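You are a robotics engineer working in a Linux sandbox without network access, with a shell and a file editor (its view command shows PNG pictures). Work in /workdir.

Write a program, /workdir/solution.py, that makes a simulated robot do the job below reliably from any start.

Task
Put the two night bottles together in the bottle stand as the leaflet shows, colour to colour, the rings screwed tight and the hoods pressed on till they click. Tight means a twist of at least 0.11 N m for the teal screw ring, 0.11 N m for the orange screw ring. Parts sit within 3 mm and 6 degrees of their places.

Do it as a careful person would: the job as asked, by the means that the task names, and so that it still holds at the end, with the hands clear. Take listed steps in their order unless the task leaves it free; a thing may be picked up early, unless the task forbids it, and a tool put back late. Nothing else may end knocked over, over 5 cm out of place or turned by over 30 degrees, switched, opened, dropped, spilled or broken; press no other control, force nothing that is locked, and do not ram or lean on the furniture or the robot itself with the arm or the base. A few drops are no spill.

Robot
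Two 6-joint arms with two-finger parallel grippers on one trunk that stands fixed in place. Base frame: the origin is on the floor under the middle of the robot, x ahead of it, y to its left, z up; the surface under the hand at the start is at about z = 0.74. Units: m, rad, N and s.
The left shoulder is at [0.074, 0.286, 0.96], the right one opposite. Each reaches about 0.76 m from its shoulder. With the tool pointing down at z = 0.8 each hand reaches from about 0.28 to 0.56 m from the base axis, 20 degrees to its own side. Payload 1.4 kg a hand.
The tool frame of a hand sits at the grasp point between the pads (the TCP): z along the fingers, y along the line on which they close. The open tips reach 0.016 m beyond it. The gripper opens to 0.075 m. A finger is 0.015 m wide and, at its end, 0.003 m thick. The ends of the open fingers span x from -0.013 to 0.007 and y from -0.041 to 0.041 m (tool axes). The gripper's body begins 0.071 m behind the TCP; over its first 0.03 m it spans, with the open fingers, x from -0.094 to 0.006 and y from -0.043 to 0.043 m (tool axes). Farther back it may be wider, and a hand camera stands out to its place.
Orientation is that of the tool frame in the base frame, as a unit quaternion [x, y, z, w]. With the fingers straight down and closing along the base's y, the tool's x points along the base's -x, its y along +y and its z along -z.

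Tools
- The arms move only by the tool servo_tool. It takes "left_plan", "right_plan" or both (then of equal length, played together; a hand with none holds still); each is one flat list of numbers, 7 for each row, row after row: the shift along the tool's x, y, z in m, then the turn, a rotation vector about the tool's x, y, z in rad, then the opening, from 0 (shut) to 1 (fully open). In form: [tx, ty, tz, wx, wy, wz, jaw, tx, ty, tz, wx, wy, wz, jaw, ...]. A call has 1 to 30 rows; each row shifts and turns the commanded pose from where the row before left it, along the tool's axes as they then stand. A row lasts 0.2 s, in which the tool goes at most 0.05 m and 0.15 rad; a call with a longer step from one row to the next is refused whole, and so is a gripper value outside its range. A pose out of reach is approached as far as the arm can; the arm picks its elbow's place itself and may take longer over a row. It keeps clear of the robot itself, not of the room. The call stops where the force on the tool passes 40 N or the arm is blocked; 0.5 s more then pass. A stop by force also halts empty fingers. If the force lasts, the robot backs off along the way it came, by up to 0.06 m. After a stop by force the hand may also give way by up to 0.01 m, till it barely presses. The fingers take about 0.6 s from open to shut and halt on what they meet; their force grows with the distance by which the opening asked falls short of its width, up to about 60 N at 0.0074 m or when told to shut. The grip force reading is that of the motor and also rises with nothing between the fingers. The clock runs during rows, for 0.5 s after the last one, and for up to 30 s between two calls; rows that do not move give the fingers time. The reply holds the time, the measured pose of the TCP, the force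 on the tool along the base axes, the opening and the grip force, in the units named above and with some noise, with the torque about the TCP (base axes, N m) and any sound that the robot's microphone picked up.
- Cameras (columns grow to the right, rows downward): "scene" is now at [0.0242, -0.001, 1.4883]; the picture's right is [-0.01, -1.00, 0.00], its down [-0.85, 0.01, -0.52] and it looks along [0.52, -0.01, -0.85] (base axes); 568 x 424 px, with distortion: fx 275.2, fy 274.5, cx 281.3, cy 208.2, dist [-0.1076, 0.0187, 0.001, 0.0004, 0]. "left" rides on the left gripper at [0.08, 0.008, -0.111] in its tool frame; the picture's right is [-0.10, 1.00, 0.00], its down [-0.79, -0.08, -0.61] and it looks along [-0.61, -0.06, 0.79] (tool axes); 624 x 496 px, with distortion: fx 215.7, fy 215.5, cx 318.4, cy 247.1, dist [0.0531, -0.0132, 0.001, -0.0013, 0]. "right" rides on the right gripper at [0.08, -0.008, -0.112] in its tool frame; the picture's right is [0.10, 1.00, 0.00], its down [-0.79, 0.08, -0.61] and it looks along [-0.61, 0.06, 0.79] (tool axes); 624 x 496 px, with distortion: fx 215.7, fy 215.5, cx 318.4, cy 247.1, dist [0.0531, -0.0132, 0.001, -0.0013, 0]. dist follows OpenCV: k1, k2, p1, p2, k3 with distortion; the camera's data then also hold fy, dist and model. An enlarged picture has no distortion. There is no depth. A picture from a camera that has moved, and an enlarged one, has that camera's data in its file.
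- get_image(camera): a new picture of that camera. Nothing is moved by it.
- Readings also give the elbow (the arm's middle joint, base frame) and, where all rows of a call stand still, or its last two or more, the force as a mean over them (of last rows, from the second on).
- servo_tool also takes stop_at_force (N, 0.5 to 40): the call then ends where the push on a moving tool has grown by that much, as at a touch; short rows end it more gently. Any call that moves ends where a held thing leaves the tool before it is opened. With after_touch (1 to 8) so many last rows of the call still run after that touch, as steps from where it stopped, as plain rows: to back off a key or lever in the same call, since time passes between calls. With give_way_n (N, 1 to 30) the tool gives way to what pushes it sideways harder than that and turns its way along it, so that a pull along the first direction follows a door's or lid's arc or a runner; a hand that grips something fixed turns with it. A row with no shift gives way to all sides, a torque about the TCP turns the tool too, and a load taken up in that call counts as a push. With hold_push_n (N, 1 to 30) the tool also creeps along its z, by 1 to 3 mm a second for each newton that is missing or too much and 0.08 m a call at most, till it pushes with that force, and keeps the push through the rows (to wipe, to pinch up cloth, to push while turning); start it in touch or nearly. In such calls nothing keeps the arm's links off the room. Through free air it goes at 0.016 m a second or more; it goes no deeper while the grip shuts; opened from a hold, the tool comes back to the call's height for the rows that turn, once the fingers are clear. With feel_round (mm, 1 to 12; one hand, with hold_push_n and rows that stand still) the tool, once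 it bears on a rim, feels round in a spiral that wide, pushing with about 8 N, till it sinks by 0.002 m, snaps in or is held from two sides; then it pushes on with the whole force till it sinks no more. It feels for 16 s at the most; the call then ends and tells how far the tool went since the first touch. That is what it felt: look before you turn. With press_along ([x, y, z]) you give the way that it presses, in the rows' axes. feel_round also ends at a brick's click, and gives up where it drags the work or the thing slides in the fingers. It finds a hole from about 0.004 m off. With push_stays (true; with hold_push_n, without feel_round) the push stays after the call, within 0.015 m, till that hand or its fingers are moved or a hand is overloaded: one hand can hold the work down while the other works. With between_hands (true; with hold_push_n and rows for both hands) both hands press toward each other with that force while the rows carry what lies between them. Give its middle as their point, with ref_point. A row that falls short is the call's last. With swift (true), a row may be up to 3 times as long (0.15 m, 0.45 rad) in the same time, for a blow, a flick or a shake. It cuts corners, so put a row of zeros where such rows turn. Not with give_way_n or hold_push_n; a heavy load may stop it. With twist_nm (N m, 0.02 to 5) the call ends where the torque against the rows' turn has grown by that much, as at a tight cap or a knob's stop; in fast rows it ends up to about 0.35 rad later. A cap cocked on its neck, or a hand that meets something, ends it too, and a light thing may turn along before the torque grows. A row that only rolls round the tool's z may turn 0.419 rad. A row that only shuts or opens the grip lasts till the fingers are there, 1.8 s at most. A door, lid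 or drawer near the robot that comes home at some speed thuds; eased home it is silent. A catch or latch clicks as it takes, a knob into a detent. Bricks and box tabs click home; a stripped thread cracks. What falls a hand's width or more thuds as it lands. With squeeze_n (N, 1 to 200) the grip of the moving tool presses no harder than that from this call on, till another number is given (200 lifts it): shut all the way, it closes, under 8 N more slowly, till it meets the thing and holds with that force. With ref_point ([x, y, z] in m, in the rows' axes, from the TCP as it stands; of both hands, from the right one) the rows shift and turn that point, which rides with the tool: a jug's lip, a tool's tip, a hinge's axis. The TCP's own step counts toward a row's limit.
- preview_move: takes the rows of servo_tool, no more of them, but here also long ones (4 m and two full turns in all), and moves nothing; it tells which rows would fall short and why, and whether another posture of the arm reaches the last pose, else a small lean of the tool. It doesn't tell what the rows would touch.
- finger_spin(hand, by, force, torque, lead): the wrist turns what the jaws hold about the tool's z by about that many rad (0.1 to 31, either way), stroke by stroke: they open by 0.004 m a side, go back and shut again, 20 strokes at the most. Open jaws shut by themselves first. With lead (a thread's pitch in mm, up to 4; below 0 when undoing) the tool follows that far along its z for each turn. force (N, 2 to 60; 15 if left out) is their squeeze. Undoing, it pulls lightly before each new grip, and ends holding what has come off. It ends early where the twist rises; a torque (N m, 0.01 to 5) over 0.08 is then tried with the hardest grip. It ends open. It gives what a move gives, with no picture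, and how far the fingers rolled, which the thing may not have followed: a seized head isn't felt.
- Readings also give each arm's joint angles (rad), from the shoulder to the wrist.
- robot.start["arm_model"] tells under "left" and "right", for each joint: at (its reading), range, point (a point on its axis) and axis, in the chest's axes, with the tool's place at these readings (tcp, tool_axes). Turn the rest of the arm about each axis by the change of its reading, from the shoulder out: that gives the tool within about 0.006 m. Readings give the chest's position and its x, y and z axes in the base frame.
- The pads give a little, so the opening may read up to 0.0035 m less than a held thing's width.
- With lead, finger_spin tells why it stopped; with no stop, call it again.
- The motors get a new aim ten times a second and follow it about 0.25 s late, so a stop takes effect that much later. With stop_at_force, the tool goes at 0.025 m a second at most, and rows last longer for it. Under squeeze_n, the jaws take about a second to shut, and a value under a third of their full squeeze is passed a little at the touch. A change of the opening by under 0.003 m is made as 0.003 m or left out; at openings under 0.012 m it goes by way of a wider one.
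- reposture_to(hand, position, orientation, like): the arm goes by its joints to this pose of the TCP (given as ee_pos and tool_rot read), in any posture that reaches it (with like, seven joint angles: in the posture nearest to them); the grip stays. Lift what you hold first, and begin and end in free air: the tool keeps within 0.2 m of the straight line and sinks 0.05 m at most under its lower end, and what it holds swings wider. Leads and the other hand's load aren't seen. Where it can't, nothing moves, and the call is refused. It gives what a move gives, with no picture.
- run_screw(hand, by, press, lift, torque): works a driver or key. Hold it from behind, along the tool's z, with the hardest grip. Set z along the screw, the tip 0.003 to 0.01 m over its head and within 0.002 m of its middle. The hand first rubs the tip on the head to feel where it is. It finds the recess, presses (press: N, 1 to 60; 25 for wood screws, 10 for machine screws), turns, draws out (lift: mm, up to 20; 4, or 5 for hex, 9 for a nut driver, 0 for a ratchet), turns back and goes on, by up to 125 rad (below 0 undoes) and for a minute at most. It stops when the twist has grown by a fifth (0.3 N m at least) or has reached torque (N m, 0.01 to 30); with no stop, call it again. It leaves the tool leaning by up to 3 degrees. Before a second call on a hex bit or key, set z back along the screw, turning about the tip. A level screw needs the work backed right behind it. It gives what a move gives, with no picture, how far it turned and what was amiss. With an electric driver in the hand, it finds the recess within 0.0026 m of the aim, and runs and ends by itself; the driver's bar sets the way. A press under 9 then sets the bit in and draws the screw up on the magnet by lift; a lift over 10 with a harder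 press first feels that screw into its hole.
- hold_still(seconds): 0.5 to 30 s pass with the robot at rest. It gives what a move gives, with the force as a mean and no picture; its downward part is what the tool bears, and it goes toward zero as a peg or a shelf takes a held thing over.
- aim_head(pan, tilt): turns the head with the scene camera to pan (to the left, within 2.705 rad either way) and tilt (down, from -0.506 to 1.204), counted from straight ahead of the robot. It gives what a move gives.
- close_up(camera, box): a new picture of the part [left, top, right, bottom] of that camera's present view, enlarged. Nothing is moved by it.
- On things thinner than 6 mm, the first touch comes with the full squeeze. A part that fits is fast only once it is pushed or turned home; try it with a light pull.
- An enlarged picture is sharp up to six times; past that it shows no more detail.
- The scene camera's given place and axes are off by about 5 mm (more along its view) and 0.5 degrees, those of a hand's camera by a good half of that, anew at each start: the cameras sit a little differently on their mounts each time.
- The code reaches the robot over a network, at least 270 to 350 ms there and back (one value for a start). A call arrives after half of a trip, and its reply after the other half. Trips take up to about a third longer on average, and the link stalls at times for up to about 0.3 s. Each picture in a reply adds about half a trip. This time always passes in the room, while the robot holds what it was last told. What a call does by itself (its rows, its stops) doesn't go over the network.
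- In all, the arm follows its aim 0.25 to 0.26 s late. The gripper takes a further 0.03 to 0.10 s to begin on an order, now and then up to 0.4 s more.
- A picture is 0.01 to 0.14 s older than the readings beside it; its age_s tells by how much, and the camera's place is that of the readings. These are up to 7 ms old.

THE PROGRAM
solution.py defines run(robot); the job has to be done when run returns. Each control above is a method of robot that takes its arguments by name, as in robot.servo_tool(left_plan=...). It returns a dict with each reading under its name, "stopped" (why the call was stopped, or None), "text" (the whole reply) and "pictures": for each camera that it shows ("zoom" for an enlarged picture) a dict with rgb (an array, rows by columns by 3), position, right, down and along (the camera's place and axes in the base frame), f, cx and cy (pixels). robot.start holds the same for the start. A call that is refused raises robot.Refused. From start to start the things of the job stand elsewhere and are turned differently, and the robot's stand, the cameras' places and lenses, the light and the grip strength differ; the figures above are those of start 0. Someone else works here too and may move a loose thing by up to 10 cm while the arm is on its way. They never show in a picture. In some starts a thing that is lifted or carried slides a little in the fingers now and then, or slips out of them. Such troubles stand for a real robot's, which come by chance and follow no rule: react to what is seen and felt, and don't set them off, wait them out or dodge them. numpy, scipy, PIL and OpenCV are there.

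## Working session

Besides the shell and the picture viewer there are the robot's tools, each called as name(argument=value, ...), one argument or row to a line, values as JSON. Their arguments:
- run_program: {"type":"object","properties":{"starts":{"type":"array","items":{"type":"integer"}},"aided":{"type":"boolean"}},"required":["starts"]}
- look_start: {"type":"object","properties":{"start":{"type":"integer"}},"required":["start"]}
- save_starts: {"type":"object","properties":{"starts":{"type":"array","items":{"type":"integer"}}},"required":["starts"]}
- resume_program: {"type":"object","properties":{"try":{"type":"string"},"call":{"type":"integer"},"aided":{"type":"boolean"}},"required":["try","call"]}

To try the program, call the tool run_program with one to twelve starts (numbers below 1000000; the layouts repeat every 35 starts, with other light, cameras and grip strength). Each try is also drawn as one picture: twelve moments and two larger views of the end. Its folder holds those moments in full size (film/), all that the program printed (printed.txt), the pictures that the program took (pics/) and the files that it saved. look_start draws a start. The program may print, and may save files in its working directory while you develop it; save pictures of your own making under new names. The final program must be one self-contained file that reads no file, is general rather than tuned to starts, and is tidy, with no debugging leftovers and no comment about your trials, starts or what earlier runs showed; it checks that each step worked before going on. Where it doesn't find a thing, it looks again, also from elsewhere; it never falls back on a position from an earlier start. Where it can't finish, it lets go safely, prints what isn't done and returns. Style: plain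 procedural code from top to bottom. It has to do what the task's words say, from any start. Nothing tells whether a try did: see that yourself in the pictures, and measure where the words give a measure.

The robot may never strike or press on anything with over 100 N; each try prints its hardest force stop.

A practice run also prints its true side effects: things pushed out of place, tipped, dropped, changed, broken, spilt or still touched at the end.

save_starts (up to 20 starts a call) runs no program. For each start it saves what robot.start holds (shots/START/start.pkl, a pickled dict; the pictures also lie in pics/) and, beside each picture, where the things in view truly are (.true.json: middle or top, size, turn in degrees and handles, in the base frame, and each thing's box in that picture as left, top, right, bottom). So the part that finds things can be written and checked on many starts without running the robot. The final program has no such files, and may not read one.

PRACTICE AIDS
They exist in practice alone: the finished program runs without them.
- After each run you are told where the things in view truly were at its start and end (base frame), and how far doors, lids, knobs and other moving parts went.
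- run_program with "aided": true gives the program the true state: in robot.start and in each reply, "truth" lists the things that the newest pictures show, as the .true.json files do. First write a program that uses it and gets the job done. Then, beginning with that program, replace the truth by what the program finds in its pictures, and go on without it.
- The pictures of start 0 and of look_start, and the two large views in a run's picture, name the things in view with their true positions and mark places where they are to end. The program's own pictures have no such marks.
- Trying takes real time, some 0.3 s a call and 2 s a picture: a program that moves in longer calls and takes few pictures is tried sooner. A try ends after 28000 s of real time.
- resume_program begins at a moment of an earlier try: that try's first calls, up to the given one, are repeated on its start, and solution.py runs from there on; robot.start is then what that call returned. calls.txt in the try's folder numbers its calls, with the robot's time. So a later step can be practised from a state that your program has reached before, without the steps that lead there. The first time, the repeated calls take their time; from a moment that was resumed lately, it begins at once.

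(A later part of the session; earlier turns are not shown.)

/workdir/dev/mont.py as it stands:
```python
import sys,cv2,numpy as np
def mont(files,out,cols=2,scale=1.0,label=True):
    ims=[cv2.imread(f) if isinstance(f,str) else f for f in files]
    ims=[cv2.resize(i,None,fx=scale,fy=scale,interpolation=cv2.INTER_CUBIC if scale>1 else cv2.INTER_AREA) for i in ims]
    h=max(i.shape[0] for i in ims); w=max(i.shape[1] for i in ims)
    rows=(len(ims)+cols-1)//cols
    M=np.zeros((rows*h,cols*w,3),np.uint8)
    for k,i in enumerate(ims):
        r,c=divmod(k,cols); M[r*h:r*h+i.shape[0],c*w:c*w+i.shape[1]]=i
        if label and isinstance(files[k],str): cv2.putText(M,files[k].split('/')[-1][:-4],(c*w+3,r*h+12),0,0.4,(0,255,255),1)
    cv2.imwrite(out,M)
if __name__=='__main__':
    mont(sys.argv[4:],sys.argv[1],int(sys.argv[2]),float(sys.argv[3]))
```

run_program(
  starts=[271,248,249,250,251,252,253,254,255,256,257,258],
)

```text
start 271: the program ran to its end; ended at 355 s after 175 calls; force stops 0; side effects: nb bottle teal on the floor; picture: runs/059_start271/film.png
truly, at the start (base frame, m): bottle stand middle [0.504, 0.1, 0.758], turned -90.0 degrees; teal wide bottle middle [0.391, -0.007, 0.79], turned 83.0 degrees; vent tube middle [0.592, 0.1, 0.754], turned 59.0 degrees; wide teat middle [0.403, 0.415, 0.759], turned -148.0 degrees; orange wide bottle middle [0.44, -0.273, 0.79], turned -38.0 degrees; vent tube middle [0.666, 0.269, 0.779], turned -13.0 degrees; wide teat middle [0.385, -0.147, 0.759], turned 116.0 degrees; teal screw ring middle [0.36, 0.153, 0.748], turned -22.0 degrees; teal bottle hood middle [0.495, 0.293, 0.767], turned -17.0 degrees; orange screw ring middle [0.633, -0.181, 0.748], turned -41.0 degrees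; orange bottle hood middle [0.528, -0.081, 0.767], turned 126.0 degrees; tube holder middle [0.639, 0.145, 0.777], turned -85.0 degrees
truly, at the end (base frame, m): bottle stand middle [0.504, 0.1, 0.758], turned -90.0 degrees; vent tube middle [0.592, 0.1, 0.754], turned 59.0 degrees; wide teat middle [0.403, 0.415, 0.759], turned -148.0 degrees; orange wide bottle middle [0.51, 0.045, 0.802], turned -8.0 degrees; vent tube middle [0.666, 0.269, 0.779], turned -13.0 degrees; wide teat middle [0.385, -0.147, 0.759], turned 116.0 degrees; teal screw ring middle [0.36, 0.153, 0.748], turned -22.0 degrees; teal bottle hood middle [0.495, 0.293, 0.767], turned -17.0 degrees; orange screw ring middle [0.633, -0.181, 0.748], turned -41.0 degrees; orange bottle hood middle [0.531, -0.081, 0.767], turned 127.0 degrees
the left hand stopped in row 10 (left hand): the held thing left the tool; the commanded pose is now the measured one
the teal bottle slipped out of the left hand
the teal bottle can't be reached
the teal bottle can't be reached
the teal bottle can't be reached
the teal bottle can't be reached
the teal bottle can't be reached
the teal bottle can't be reached
the teal bottle can't be reached
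the teal bottle can't be reached
Not done: teal bottle, teal tube, orange tube, teal teat, orange teat, teal ring, orange ring, teal hood, orange hood

start 248: the program ran to its end; ended at 1467 s after 681 calls; force stops 0; side effects: none; picture: runs/059_start248/film.png
truly, at the start (base frame, m): bottle stand middle [0.38, -0.068, 0.758], turned 23.0 degrees; teal wide bottle middle [0.509, 0.087, 0.79], turned 64.0 degrees; vent tube middle [0.533, 0.225, 0.779], turned -131.0 degrees; wide teat middle [0.628, 0.099, 0.759], turned -141.0 degrees; orange wide bottle middle [0.631, -0.269, 0.79], turned -49.0 degrees; vent tube middle [0.381, -0.246, 0.779], turned -131.0 degrees; wide teat middle [0.494, -0.274, 0.759], turned -19.0 degrees; teal screw ring middle [0.337, 0.084, 0.748], turned 128.0 degrees; teal bottle hood middle [0.56, 0.341, 0.767], turned 74.0 degrees; orange screw ring middle [0.405, -0.205, 0.748], turned 90.0 degrees; orange bottle hood middle [0.579, -0.183, 0.767], turned -178.0 degrees
truly, at the end (base frame, m): bottle stand middle [0.38, -0.068, 0.758], turned 23.0 degrees; teal wide bottle middle [0.326, -0.084, 0.802], turned 28.0 degrees; vent tube middle [0.428, -0.04, 0.825], turned 177.0 degrees; wide teat middle [0.427, -0.04, 0.873], turned 164.0 degrees; orange wide bottle middle [0.428, -0.039, 0.802], turned -30.0 degrees; vent tube middle [0.327, -0.084, 0.825], turned -121.0 degrees; teal screw ring middle [0.326, -0.084, 0.852], turned 12.0 degrees; teal bottle hood middle [0.326, -0.084, 0.874], turned 25.0 degrees; orange screw ring middle [0.428, -0.039, 0.852], turned -12.0 degrees; orange bottle hood middle [0.428, -0.039, 0.874], turned -158.0 degrees
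the teal teat is not where it should be
Both bottles are put together.

start 249: the program ran to its end; ended at 1415 s after 669 calls; force stops 0; side effects: none; picture: runs/059_start249/film.png
truly, at the start (base frame, m): bottle stand middle [0.446, 0.119, 0.758], turned 25.0 degrees; teal wide bottle middle [0.662, 0.336, 0.79], turned -63.0 degrees; vent tube middle [0.498, 0.34, 0.779], turned 113.0 degrees; wide teat middle [0.667, 0.432, 0.759], turned 58.0 degrees; orange wide bottle middle [0.399, -0.078, 0.79], turned 81.0 degrees; vent tube middle [0.494, -0.102, 0.779], turned 78.0 degrees; wide teat middle [0.652, 0.013, 0.759], turned -14.0 degrees; teal screw ring middle [0.448, 0.43, 0.748], turned -158.0 degrees; teal bottle hood middle [0.279, 0.193, 0.767], turned 4.0 degrees; orange screw ring middle [0.609, -0.215, 0.748], turned 30.0 degrees; orange bottle hood middle [0.49, -0.023, 0.767], turned 81.0 degrees; tube holder middle [0.62, 0.15, 0.777], turned -90.0 degrees
truly, at the end (base frame, m): bottle stand middle [0.446, 0.119, 0.758], turned 25.0 degrees; teal wide bottle middle [0.393, 0.102, 0.802], turned -138.0 degrees; vent tube middle [0.494, 0.148, 0.825], turned 73.0 degrees; wide teat middle [0.493, 0.148, 0.873], turned 16.0 degrees; orange wide bottle middle [0.494, 0.148, 0.802], turned 103.0 degrees; vent tube middle [0.393, 0.102, 0.825], turned 83.0 degrees; teal screw ring middle [0.393, 0.102, 0.852], turned 50.0 degrees; teal bottle hood middle [0.393, 0.102, 0.874], turned 64.0 degrees; orange screw ring middle [0.494, 0.148, 0.852], turned -30.0 degrees; orange bottle hood middle [0.494, 0.148, 0.874], turned 84.0 degrees
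Both bottles are put together.

start 250: the program ran to its end; ended at 1647 s after 728 calls; force stops 0; side effects: none; picture: runs/059_start250/film.png
truly, at the start (base frame, m): bottle stand middle [0.408, -0.046, 0.758], turned 5.0 degrees; teal wide bottle middle [0.47, 0.174, 0.79], turned -132.0 degrees; vent tube middle [0.357, 0.263, 0.754], turned 3.0 degrees; wide teat middle [0.462, 0.086, 0.759], turned 51.0 degrees; orange wide bottle middle [0.302, 0.076, 0.79], turned 40.0 degrees; vent tube middle [0.611, -0.122, 0.779], turned -168.0 degrees; wide teat middle [0.535, -0.157, 0.759], turned 153.0 degrees; teal screw ring middle [0.364, 0.326, 0.748], turned -67.0 degrees; teal bottle hood middle [0.571, 0.169, 0.767], turned -127.0 degrees; orange screw ring middle [0.626, -0.252, 0.748], turned -66.0 degrees; orange bottle hood middle [0.529, -0.246, 0.767], turned 78.0 degrees
truly, at the end (base frame, m): bottle stand middle [0.408, -0.045, 0.758], turned 5.0 degrees; teal wide bottle middle [0.353, -0.044, 0.802], turned -174.0 degrees; vent tube middle [0.463, -0.032, 0.825], turned 1.0 degrees; orange wide bottle middle [0.463, -0.033, 0.802], turned -5.0 degrees; vent tube middle [0.353, -0.044, 0.825], turned -171.0 degrees; wide teat middle [0.462, -0.033, 0.873], turned 158.0 degrees; teal screw ring middle [0.353, -0.044, 0.852], turned -114.0 degrees; teal bottle hood middle [0.353, -0.044, 0.874], turned -137.0 degrees; orange screw ring middle [0.463, -0.033, 0.852], turned -152.0 degrees; orange bottle hood middle [0.463, -0.033, 0.874], turned 99.0 degrees
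the teal tube lies otherwise than it seemed
Both bottles are put together.

start 251: the program ran to its end; ended at 1480 s after 696 calls; force stops 0; side effects: none; picture: runs/059_start251/film.png
truly, at the start (base frame, m): bottle stand middle [0.335, -0.059, 0.758], turned 94.0 degrees; teal wide bottle middle [0.491, 0.241, 0.79], turned -48.0 degrees; vent tube middle [0.478, 0.069, 0.779], turned -115.0 degrees; wide teat middle [0.407, 0.168, 0.759], turned -179.0 degrees; orange wide bottle middle [0.468, -0.18, 0.79], turned 3.0 degrees; vent tube middle [0.384, -0.259, 0.779], turned 138.0 degrees; wide teat middle [0.596, -0.344, 0.759], turned 55.0 degrees; teal screw ring middle [0.544, 0.332, 0.748], turned 0.0 degrees; teal bottle hood middle [0.268, 0.271, 0.767], turned -89.0 degrees; orange screw ring middle [0.445, -0.286, 0.748], turned 44.0 degrees; orange bottle hood middle [0.619, -0.248, 0.767], turned 152.0 degrees; tube holder middle [0.57, 0.0, 0.777], turned -90.0 degrees
truly, at the end (base frame, m): bottle stand middle [0.335, -0.059, 0.758], turned 94.0 degrees; teal wide bottle middle [0.333, -0.115, 0.802], turned -111.0 degrees; vent tube middle [0.323, -0.003, 0.825], turned -150.0 degrees; wide teat middle [0.323, -0.004, 0.873], turned 134.0 degrees; orange wide bottle middle [0.324, -0.003, 0.802], turned 20.0 degrees; vent tube middle [0.334, -0.115, 0.825], turned 143.0 degrees; teal screw ring middle [0.333, -0.115, 0.852], turned -163.0 degrees; teal bottle hood middle [0.333, -0.115, 0.874], turned -78.0 degrees; orange screw ring middle [0.324, -0.003, 0.852], turned -10.0 degrees; orange bottle hood middle [0.324, -0.003, 0.874], turned -167.0 degrees
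Both bottles are put together.

start 252: the program ran to its end; ended at 1521 s after 712 calls; force stops 0; side effects: none; picture: runs/059_start252/film.png
truly, at the start (base frame, m): bottle stand middle [0.415, 0.144, 0.758], turned -104.0 degrees; teal wide bottle middle [0.476, 0.39, 0.79], turned 1.0 degrees; vent tube middle [0.636, 0.17, 0.759], turned -87.0 degrees; wide teat middle [0.589, 0.321, 0.759], turned 22.0 degrees; orange wide bottle middle [0.428, -0.202, 0.79], turned 10.0 degrees; vent tube middle [0.603, 0.057, 0.779], turned 68.0 degrees; wide teat middle [0.475, -0.03, 0.759], turned 105.0 degrees; teal screw ring middle [0.344, 0.364, 0.748], turned 103.0 degrees; teal bottle hood middle [0.495, 0.478, 0.767], turned 43.0 degrees; orange screw ring middle [0.614, -0.059, 0.748], turned 124.0 degrees; orange bottle hood middle [0.39, -0.109, 0.767], turned -38.0 degrees; tube holder middle [0.594, 0.176, 0.777], turned -103.0 degrees
truly, at the end (base frame, m): bottle stand middle [0.415, 0.144, 0.758], turned -104.0 degrees; teal wide bottle middle [0.434, 0.198, 0.802], turned -28.0 degrees; vent tube middle [0.407, 0.09, 0.825], turned 138.0 degrees; wide teat middle [0.407, 0.09, 0.873], turned -21.0 degrees; orange wide bottle middle [0.407, 0.09, 0.802], turned 25.0 degrees; vent tube middle [0.433, 0.197, 0.825], turned 66.0 degrees; teal screw ring middle [0.434, 0.197, 0.852], turned -29.0 degrees; teal bottle hood middle [0.434, 0.197, 0.874], turned 2.0 degrees; orange screw ring middle [0.407, 0.09, 0.852], turned 52.0 degrees; orange bottle hood middle [0.407, 0.09, 0.874], turned -17.0 degrees
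Both bottles are put together.

start 253: the program ran to its end; ended at 1436 s after 674 calls; force stops 0; side effects: none; picture: runs/059_start253/film.png
truly, at the start (base frame, m): bottle stand middle [0.386, -0.058, 0.758], turned 68.0 degrees; teal wide bottle middle [0.547, 0.116, 0.79], turned 60.0 degrees; vent tube middle [0.451, 0.212, 0.779], turned -146.0 degrees; wide teat middle [0.533, 0.405, 0.759], turned 95.0 degrees; orange wide bottle middle [0.638, -0.264, 0.79], turned 96.0 degrees; vent tube middle [0.533, -0.042, 0.779], turned -116.0 degrees; wide teat middle [0.4, -0.374, 0.759], turned -103.0 degrees; teal screw ring middle [0.352, 0.173, 0.748], turned 26.0 degrees; teal bottle hood middle [0.546, 0.247, 0.767], turned -144.0 degrees; orange screw ring middle [0.331, -0.266, 0.748], turned 143.0 degrees; orange bottle hood middle [0.449, -0.231, 0.767], turned -89.0 degrees; tube holder middle [0.575, -0.006, 0.777], turned -94.0 degrees
truly, at the end (base frame, m): bottle stand middle [0.387, -0.057, 0.758], turned 67.0 degrees; teal wide bottle middle [0.359, -0.107, 0.802], turned 9.0 degrees; vent tube middle [0.401, -0.004, 0.825], turned 179.0 degrees; wide teat middle [0.401, -0.004, 0.873], turned 32.0 degrees; orange wide bottle middle [0.402, -0.004, 0.802], turned 124.0 degrees; vent tube middle [0.359, -0.107, 0.825], turned -139.0 degrees; teal screw ring middle [0.359, -0.107, 0.852], turned -101.0 degrees; teal bottle hood middle [0.359, -0.107, 0.874], turned 175.0 degrees; orange screw ring middle [0.402, -0.004, 0.852], turned -29.0 degrees; orange bottle hood middle [0.402, -0.004, 0.874], turned -169.0 degrees
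no longer in the same place: teal bottle
Both bottles are put together.

start 254: the program ran to its end; ended at 1579 s after 689 calls; force stops 0; side effects: none; picture: runs/059_start254/film.png
truly, at the start (base frame, m): bottle stand middle [0.387, 0.049, 0.758], turned 8.0 degrees; teal wide bottle middle [0.534, 0.19, 0.79], turned -98.0 degrees; vent tube middle [0.259, 0.257, 0.775], turned -53.0 degrees; wide teat middle [0.57, 0.315, 0.759], turned 0.0 degrees; orange wide bottle middle [0.619, -0.114, 0.79], turned -83.0 degrees; vent tube middle [0.36, -0.093, 0.779], turned 154.0 degrees; wide teat middle [0.331, -0.191, 0.759], turned 8.0 degrees; teal screw ring middle [0.323, 0.315, 0.748], turned 40.0 degrees; teal bottle hood middle [0.308, 0.217, 0.767], turned -100.0 degrees; orange screw ring middle [0.527, -0.075, 0.748], turned 21.0 degrees; orange bottle hood middle [0.602, -0.228, 0.767], turned -123.0 degrees; tube holder middle [0.57, 0.05, 0.777], turned -90.0 degrees
truly, at the end (base frame, m): bottle stand middle [0.387, 0.049, 0.758], turned 8.0 degrees; teal wide bottle middle [0.332, 0.048, 0.802], turned 107.0 degrees; vent tube middle [0.442, 0.065, 0.825], turned 152.0 degrees; wide teat middle [0.442, 0.065, 0.873], turned -46.0 degrees; orange wide bottle middle [0.442, 0.065, 0.802], turned -82.0 degrees; vent tube middle [0.331, 0.048, 0.825], turned 159.0 degrees; teal screw ring middle [0.332, 0.048, 0.852], turned -106.0 degrees; teal bottle hood middle [0.332, 0.048, 0.874], turned -110.0 degrees; orange screw ring middle [0.442, 0.065, 0.852], turned -78.0 degrees; orange bottle hood middle [0.442, 0.065, 0.874], turned -94.0 degrees
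no longer in the same place: orange bottle
Both bottles are put together.

start 255: the program ran to its end; ended at 1475 s after 686 calls; force stops 0; side effects: none; picture: runs/059_start255/film.png
truly, at the start (base frame, m): bottle stand middle [0.329, 0.048, 0.758], turned 174.0 degrees; teal wide bottle middle [0.518, 0.193, 0.79], turned 55.0 degrees; vent tube middle [0.386, -0.124, 0.779], turned 174.0 degrees; wide teat middle [0.612, 0.348, 0.759], turned 131.0 degrees; orange wide bottle middle [0.569, -0.112, 0.79], turned -149.0 degrees; vent tube middle [0.626, -0.202, 0.779], turned 175.0 degrees; wide teat middle [0.712, -0.2, 0.759], turned -147.0 degrees; teal screw ring middle [0.301, 0.201, 0.748], turned 6.0 degrees; teal bottle hood middle [0.524, 0.276, 0.767], turned 176.0 degrees; orange screw ring middle [0.469, -0.205, 0.748], turned 165.0 degrees; orange bottle hood middle [0.45, -0.304, 0.767], turned 176.0 degrees; tube holder middle [0.57, 0.05, 0.777], turned -90.0 degrees
truly, at the end (base frame, m): bottle stand middle [0.329, 0.048, 0.758], turned 174.0 degrees; teal wide bottle middle [0.384, 0.035, 0.802], turned -10.0 degrees; vent tube middle [0.274, 0.05, 0.825], turned -130.0 degrees; orange wide bottle middle [0.274, 0.049, 0.802], turned -103.0 degrees; vent tube middle [0.385, 0.035, 0.825], turned 178.0 degrees; wide teat middle [0.273, 0.05, 0.873], turned -82.0 degrees; teal screw ring middle [0.384, 0.035, 0.852], turned -9.0 degrees; teal bottle hood middle [0.384, 0.035, 0.874], turned 136.0 degrees; orange screw ring middle [0.274, 0.049, 0.852], turned 112.0 degrees; orange bottle hood middle [0.274, 0.049, 0.874], turned -128.0 degrees
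no longer in the same place: orange tube
Both bottles are put together.

start 256: the program ran to its end; ended at 1446 s after 674 calls; force stops 0; side effects: none; picture: runs/059_start256/film.png
truly, at the start (base frame, m): bottle stand middle [0.39, 0.107, 0.758], turned 9.0 degrees; teal wide bottle middle [0.388, 0.384, 0.79], turned -164.0 degrees; vent tube middle [0.616, 0.033, 0.759], turned -100.0 degrees; wide teat middle [0.441, -0.111, 0.759], turned 10.0 degrees; orange wide bottle middle [0.593, -0.118, 0.79], turned -90.0 degrees; vent tube middle [0.628, 0.135, 0.779], turned 180.0 degrees; wide teat middle [0.553, -0.241, 0.759], turned -82.0 degrees; teal screw ring middle [0.619, 0.29, 0.748], turned 40.0 degrees; teal bottle hood middle [0.518, 0.429, 0.767], turned 111.0 degrees; orange screw ring middle [0.343, -0.13, 0.748], turned -71.0 degrees; orange bottle hood middle [0.586, -0.323, 0.767], turned 70.0 degrees; tube holder middle [0.577, 0.041, 0.777], turned -94.0 degrees
truly, at the end (base frame, m): bottle stand middle [0.391, 0.107, 0.758], turned 9.0 degrees; teal wide bottle middle [0.334, 0.104, 0.802], turned 121.0 degrees; vent tube middle [0.334, 0.103, 0.825], turned -147.0 degrees; wide teat middle [0.444, 0.122, 0.873], turned 17.0 degrees; orange wide bottle middle [0.445, 0.122, 0.802], turned -72.0 degrees; vent tube middle [0.445, 0.122, 0.825], turned 150.0 degrees; teal screw ring middle [0.334, 0.104, 0.852], turned -110.0 degrees; teal bottle hood middle [0.334, 0.104, 0.874], turned 56.0 degrees; orange screw ring middle [0.445, 0.122, 0.852], turned -147.0 degrees; orange bottle hood middle [0.445, 0.122, 0.874], turned 131.0 degrees
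the orange hood is not where it should be
Both bottles are put together.

start 257: the program ran to its end; ended at 1526 s after 719 calls; force stops 0; side effects: none; picture: runs/059_start257/film.png
truly, at the start (base frame, m): bottle stand middle [0.416, 0.015, 0.758], turned 2.0 degrees; teal wide bottle middle [0.588, 0.132, 0.79], turned 143.0 degrees; vent tube middle [0.584, 0.221, 0.779], turned -40.0 degrees; wide teat middle [0.416, 0.13, 0.759], turned 36.0 degrees; orange wide bottle middle [0.501, -0.351, 0.79], turned 28.0 degrees; vent tube middle [0.472, -0.183, 0.779], turned -55.0 degrees; wide teat middle [0.551, -0.14, 0.759], turned 147.0 degrees; teal screw ring middle [0.756, 0.288, 0.748], turned 154.0 degrees; teal bottle hood middle [0.329, 0.261, 0.767], turned 176.0 degrees; orange screw ring middle [0.669, -0.299, 0.748], turned 2.0 degrees; orange bottle hood middle [0.382, -0.104, 0.767], turned -78.0 degrees; tube holder middle [0.62, 0.0, 0.777], turned -90.0 degrees
truly, at the end (base frame, m): bottle stand middle [0.416, 0.015, 0.758], turned 2.0 degrees; teal wide bottle middle [0.36, 0.02, 0.802], turned 112.0 degrees; vent tube middle [0.472, 0.026, 0.825], turned -85.0 degrees; orange wide bottle middle [0.472, 0.025, 0.802], turned 61.0 degrees; vent tube middle [0.36, 0.021, 0.825], turned -40.0 degrees; wide teat middle [0.473, 0.026, 0.873], turned 143.0 degrees; teal screw ring middle [0.36, 0.021, 0.852], turned 1.0 degrees; teal bottle hood middle [0.36, 0.021, 0.874], turned -124.0 degrees; orange screw ring middle [0.472, 0.025, 0.852], turned -65.0 degrees; orange bottle hood middle [0.472, 0.025, 0.874], turned -67.0 degrees
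Both bottles are put together.

start 258: the program ran to its end; ended at 1604 s after 753 calls; force stops 0; side effects: none; picture: runs/059_start258/film.png
truly, at the start (base frame, m): bottle stand middle [0.398, -0.116, 0.758], turned 180.0 degrees; teal wide bottle middle [0.395, 0.076, 0.79], turned -65.0 degrees; vent tube middle [0.614, -0.154, 0.779], turned -119.0 degrees; wide teat middle [0.443, 0.192, 0.759], turned -134.0 degrees; orange wide bottle middle [0.591, -0.26, 0.79], turned 173.0 degrees; vent tube middle [0.489, -0.027, 0.779], turned 180.0 degrees; wide teat middle [0.407, -0.021, 0.759], turned -47.0 degrees; teal screw ring middle [0.44, 0.334, 0.748], turned -95.0 degrees; teal bottle hood middle [0.604, 0.298, 0.767], turned -166.0 degrees; orange screw ring middle [0.583, -0.421, 0.748], turned -19.0 degrees; orange bottle hood middle [0.492, -0.224, 0.767], turned -55.0 degrees; tube holder middle [0.57, -0.05, 0.777], turned -90.0 degrees
truly, at the end (base frame, m): bottle stand middle [0.398, -0.116, 0.758], turned 179.0 degrees; teal wide bottle middle [0.455, -0.122, 0.802], turned -110.0 degrees; vent tube middle [0.454, -0.122, 0.825], turned -135.0 degrees; wide teat middle [0.341, -0.122, 0.873], turned -180.0 degrees; orange wide bottle middle [0.341, -0.121, 0.802], turned -163.0 degrees; vent tube middle [0.341, -0.121, 0.825], turned -146.0 degrees; teal screw ring middle [0.455, -0.122, 0.852], turned 110.0 degrees; teal bottle hood middle [0.455, -0.122, 0.874], turned 145.0 degrees; orange screw ring middle [0.341, -0.121, 0.852], turned -85.0 degrees; orange bottle hood middle [0.341, -0.121, 0.874], turned -5.0 degrees
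the jaws did not close on the orange tube as they should
Both bottles are put together.
```

```bash
cd /workdir; cmp solution.py dev/solution_v10.py && echo v10; P=runs/059_start271/pics; ls $P | grep png | head -40 | tr '\n' ' '; head -50 runs/059_start271/calls.txt | tr '\n' ';'; ls runs/059_start271/film
```

```text
v10
000_left.png 000_right.png 000_scene.png 004_zoom.png 006_zoom.png 010_scene.png 011_zoom.png 012_zoom.png 013_zoom.png 014_zoom.png 018_left.png 020_zoom.png 024_zoom.png 029_zoom.png 044_scene.png 045_zoom.png 046_zoom.png 047_zoom.png 048_zoom.png 052_right.png 056_zoom.png 060_zoom.png 065_zoom.png 073_right.png 076_left.png 077_zoom.png 078_zoom.png 089_zoom.png 090_zoom.png 104_zoom.png 105_zoom.png 109_zoom.png 110_zoom.png 117_left.png 124_zoom.png 128_zoom.png 133_zoom.png 154_scene.png 155_zoom.png 156_zoom.png 1 1.4 s aim_head;2 5.6 s servo_tool;3 5.9 s close_up;4 10.3 s servo_tool;5 10.6 s close_up;6 13.0 s servo_tool;7 15.0 s servo_tool;8 15.3 s get_image;9 15.9 s close_up;10 16.5 s close_up;11 17.0 s close_up;12 22.7 s close_up;13 40.7 s servo_tool;14 41.0 s get_image;15 43.6 s servo_tool;16 43.9 s close_up;17 46.5 s servo_tool;18 48.7 s servo_tool;19 49.0 s close_up;20 51.7 s servo_tool;21 53.7 s servo_tool;22 55.7 s servo_tool;23 56.1 s close_up;24 58.4 s servo_tool;25 60.3 s servo_tool;26 63.3 s servo_tool;27 66.3 s servo_tool;28 68.4 s servo_tool;29 70.0 s servo_tool;30 71.5 s servo_tool;31 72.9 s servo_tool;32 73.9 s reposture_to;33 79.8 s servo_tool;34 80.2 s get_image;35 80.9 s close_up;36 81.5 s close_up;37 82.0 s close_up;38 85.7 s close_up;39 98.7 s servo_tool;40 99.1 s get_image;41 101.8 s servo_tool;42 104.0 s servo_tool;43 104.4 s close_up;44 107.8 s servo_tool;45 110.1 s servo_tool;46 110.4 s close_up;47 113.6 s servo_tool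;48 115.8 s servo_tool;49 117.8 s servo_tool;50 118.1 s close_up;00_0s.png
01_23s.png
02_52s.png
03_80s.png
04_104s.png
05_126s.png
06_157s.png
07_188s.png
08_247s.png
09_312s.png
10_330s.png
11_355s.png
```

View /workdir/runs/059_start271/film.png

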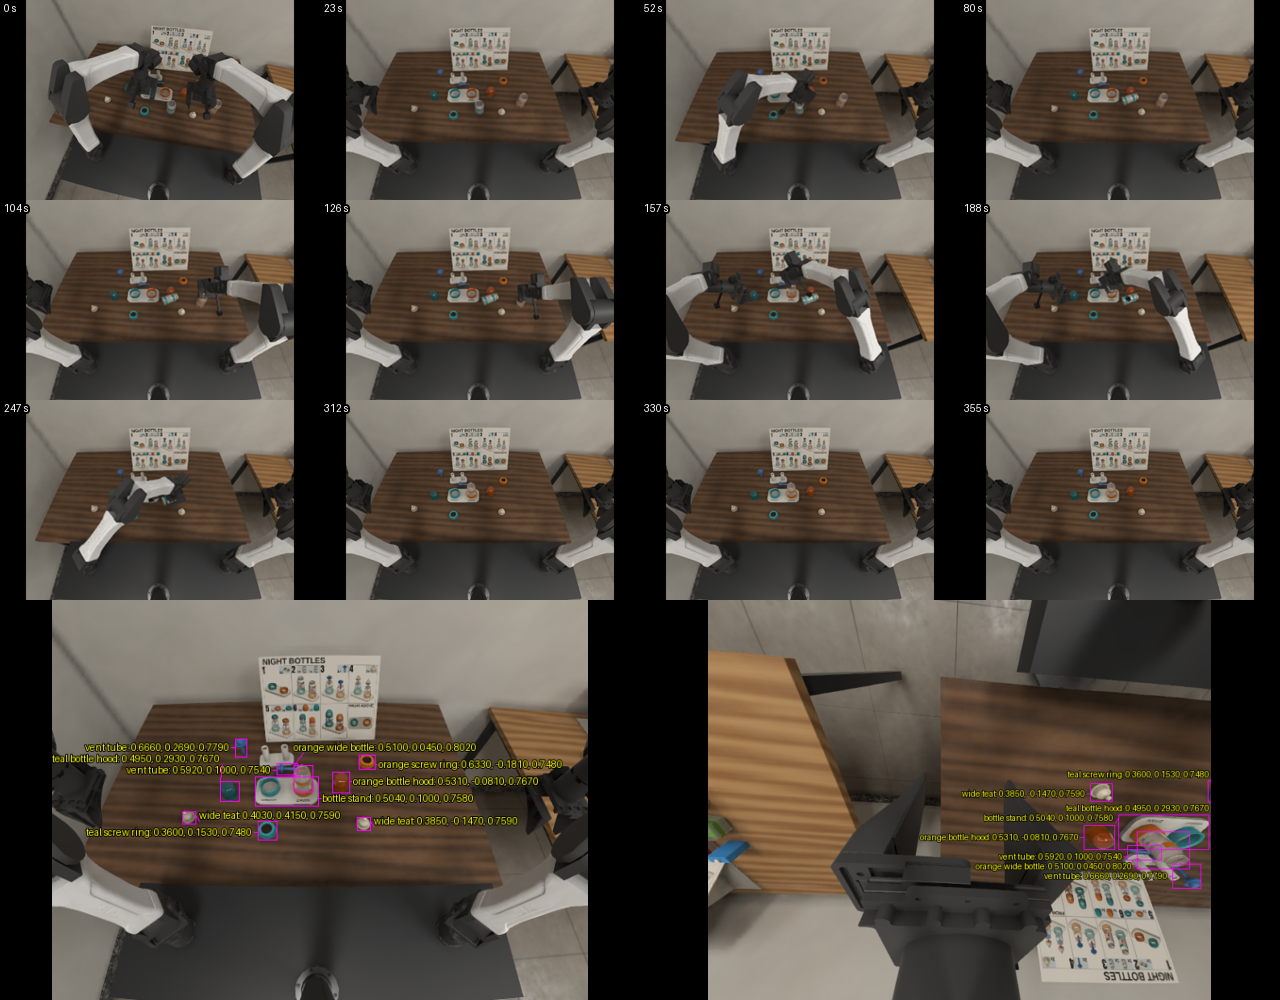

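```bash
cd /workdir && cmp solution.py dev/solution_v10.py && echo same && wc -l solution.py && python -m py_compile solution.py && echo compiles && cat runs/059_start271/printed.txt | head -60 && ls runs/059_start271 && ls runs/059_start271/pics | grep png | tr '\n' ' '
```

```text
same
2063 solution.py
compiles
the left hand stopped in row 10 (left hand): the held thing left the tool; the commanded pose is now the measured one
the teal bottle slipped out of the left hand
the teal bottle can't be reached
the teal bottle can't be reached
the teal bottle can't be reached
the teal bottle can't be reached
the teal bottle can't be reached
the teal bottle can't be reached
the teal bottle can't be reached
the teal bottle can't be reached
Not done: teal bottle, teal tube, orange tube, teal teat, orange teat, teal ring, orange ring, teal hood, orange hood
calls.txt
film
film.png
pics
printed.txt
solution.py
000_left.png 000_right.png 000_scene.png 004_zoom.png 006_zoom.png 010_scene.png 011_zoom.png 012_zoom.png 013_zoom.png 014_zoom.png 018_left.png 020_zoom.png 024_zoom.png 029_zoom.png 044_scene.png 045_zoom.png 046_zoom.png 047_zoom.png 048_zoom.png 052_right.png 056_zoom.png 060_zoom.png 065_zoom.png 073_right.png 076_left.png 077_zoom.png 078_zoom.png 089_zoom.png 090_zoom.png 104_zoom.png 105_zoom.png 109_zoom.png 110_zoom.png 117_left.png 124_zoom.png 128_zoom.png 133_zoom.png 154_scene.png 155_zoom.png 156_zoom.png 157_zoom.png 159_left.png 163_scene.png 164_zoom.png 165_zoom.png 166_zoom.png 169_scene.png 170_zoom.png 171_zoom.png 172_zoom.png 175_scene.png 176_zoom.png 177_zoom.png 178_zoom.png 181_scene.png 182_zoom.png 183_zoom.png 184_zoom.png 187_scene.png 188_zoom.png 189_zoom.png 190_zoom.png 193_scene.png 194_zoom.png 195_zoom.png 196_zoom.png 199_scene.png 200_zoom.png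 201_zoom.png 202_zoom.png 
```

```bash
cd /workdir && sed -n 95,160p runs/059_start271/calls.txt | cut -c1-220
```

```text
95 230.2 s servo_tool
96 232.4 s servo_tool
97 234.7 s servo_tool
98 235.0 s close_up
99 238.4 s servo_tool
100 240.7 s servo_tool
101 242.5 s servo_tool
102 242.8 s close_up
103 245.4 s servo_tool
104 247.3 s servo_tool
105 249.2 s servo_tool
106 249.5 s close_up
107 251.7 s servo_tool
108 253.5 s servo_tool
109 255.4 s servo_tool
110 257.2 s servo_tool
111 259.1 s servo_tool
112 261.0 s servo_tool
113 262.8 s servo_tool
114 264.6 s servo_tool
115 266.3 s servo_tool
116 269.3 s servo_tool
117 272.3 s servo_tool
118 281.7 s servo_tool
119 283.8 s servo_tool
120 285.4 s servo_tool
121 286.9 s servo_tool
122 288.4 s servo_tool
123 289.4 s reposture_to
124 296.1 s servo_tool
125 296.5 s get_image
126 297.1 s close_up
127 297.6 s close_up
128 298.1 s close_up
129 303.7 s servo_tool
130 304.1 s get_image
131 308.7 s servo_tool
132 310.4 s servo_tool
133 311.8 s servo_tool
134 312.2 s get_image
135 312.8 s close_up
136 313.3 s close_up
137 313.8 s close_up
138 316.6 s servo_tool
139 318.0 s servo_tool
140 318.3 s get_image
141 318.9 s close_up
142 319.4 s close_up
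143 319.9 s close_up
144 322.6 s servo_tool
145 324.1 s servo_tool
146 324.4 s get_image
147 325.0 s close_up
148 325.6 s close_up
149 326.1 s close_up
150 328.6 s servo_tool
151 330.0 s servo_tool
152 330.4 s get_image
153 331.0 s close_up
154 331.5 s close_up
155 332.0 s close_up
156 334.6 s servo_tool
157 336.1 s servo_tool
158 336.5 s get_image
159 337.1 s close_up
160 337.7 s close_up
```

View /workdir/runs/059_start271/film.png

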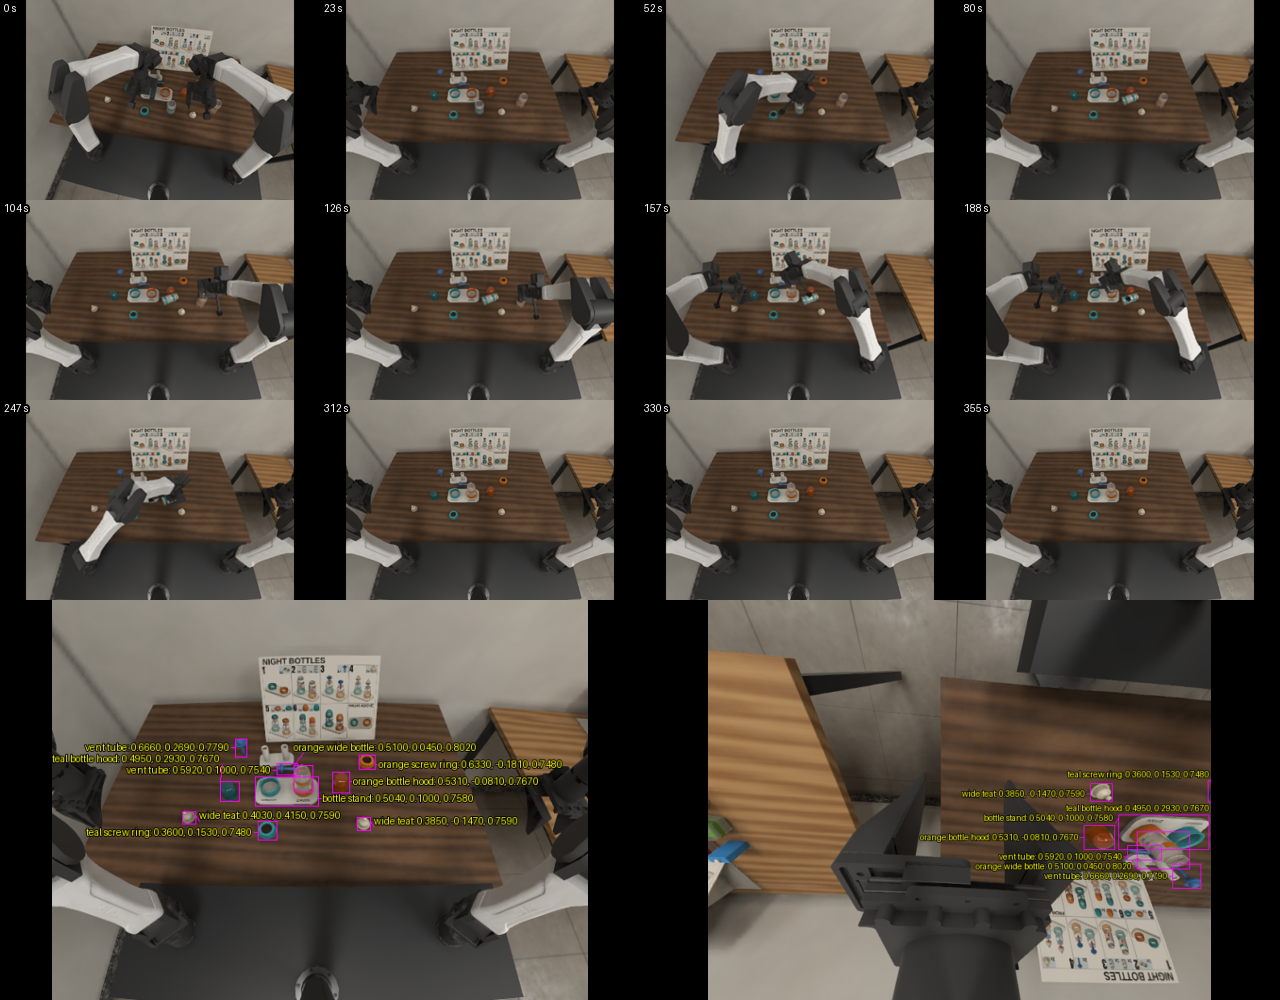

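```bash
cd /workdir && P=runs/059_start271/pics && python dev/mont.py /tmp/m271.png 3 1.0 $P/000_scene.png $P/010_scene.png $P/044_scene.png $P/117_left.png $P/124_zoom.png $P/128_zoom.png $P/133_zoom.png $P/154_scene.png $P/159_left.png && sed -n 1,95p runs/059_start271/calls.txt | tr '\n' ';' | cut -c1-3500
```

```text
1 1.4 s aim_head;2 5.6 s servo_tool;3 5.9 s close_up;4 10.3 s servo_tool;5 10.6 s close_up;6 13.0 s servo_tool;7 15.0 s servo_tool;8 15.3 s get_image;9 15.9 s close_up;10 16.5 s close_up;11 17.0 s close_up;12 22.7 s close_up;13 40.7 s servo_tool;14 41.0 s get_image;15 43.6 s servo_tool;16 43.9 s close_up;17 46.5 s servo_tool;18 48.7 s servo_tool;19 49.0 s close_up;20 51.7 s servo_tool;21 53.7 s servo_tool;22 55.7 s servo_tool;23 56.1 s close_up;24 58.4 s servo_tool;25 60.3 s servo_tool;26 63.3 s servo_tool;27 66.3 s servo_tool;28 68.4 s servo_tool;29 70.0 s servo_tool;30 71.5 s servo_tool;31 72.9 s servo_tool;32 73.9 s reposture_to;33 79.8 s servo_tool;34 80.2 s get_image;35 80.9 s close_up;36 81.5 s close_up;37 82.0 s close_up;38 85.7 s close_up;39 98.7 s servo_tool;40 99.1 s get_image;41 101.8 s servo_tool;42 104.0 s servo_tool;43 104.4 s close_up;44 107.8 s servo_tool;45 110.1 s servo_tool;46 110.4 s close_up;47 113.6 s servo_tool;48 115.8 s servo_tool;49 117.8 s servo_tool;50 118.1 s close_up;51 121.1 s servo_tool;52 123.1 s servo_tool;53 126.2 s servo_tool;54 129.1 s servo_tool;55 133.2 s servo_tool;56 133.5 s get_image;57 140.6 s servo_tool;58 141.0 s get_image;59 141.8 s close_up;60 142.3 s close_up;61 146.1 s servo_tool;62 148.4 s servo_tool;63 150.6 s servo_tool;64 152.8 s servo_tool;65 155.2 s servo_tool;66 157.5 s servo_tool;67 159.5 s servo_tool;68 161.4 s servo_tool;69 161.7 s close_up;70 162.2 s close_up;71 165.7 s servo_tool;72 167.5 s servo_tool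;73 169.3 s servo_tool;74 171.2 s servo_tool;75 173.2 s servo_tool;76 175.3 s servo_tool;77 177.4 s servo_tool;78 179.4 s servo_tool;79 181.5 s servo_tool;80 183.3 s servo_tool;81 185.0 s servo_tool;82 185.4 s close_up;83 185.9 s close_up;84 188.3 s servo_tool;85 190.8 s servo_tool;86 191.1 s close_up;87 191.6 s close_up;88 208.4 s servo_tool;89 215.3 s servo_tool;90 216.3 s servo_tool;91 222.8 s servo_tool;92 223.1 s get_image;93 225.7 s servo_tool;94 227.9 s servo_tool;95 230.2 s servo_tool;
```

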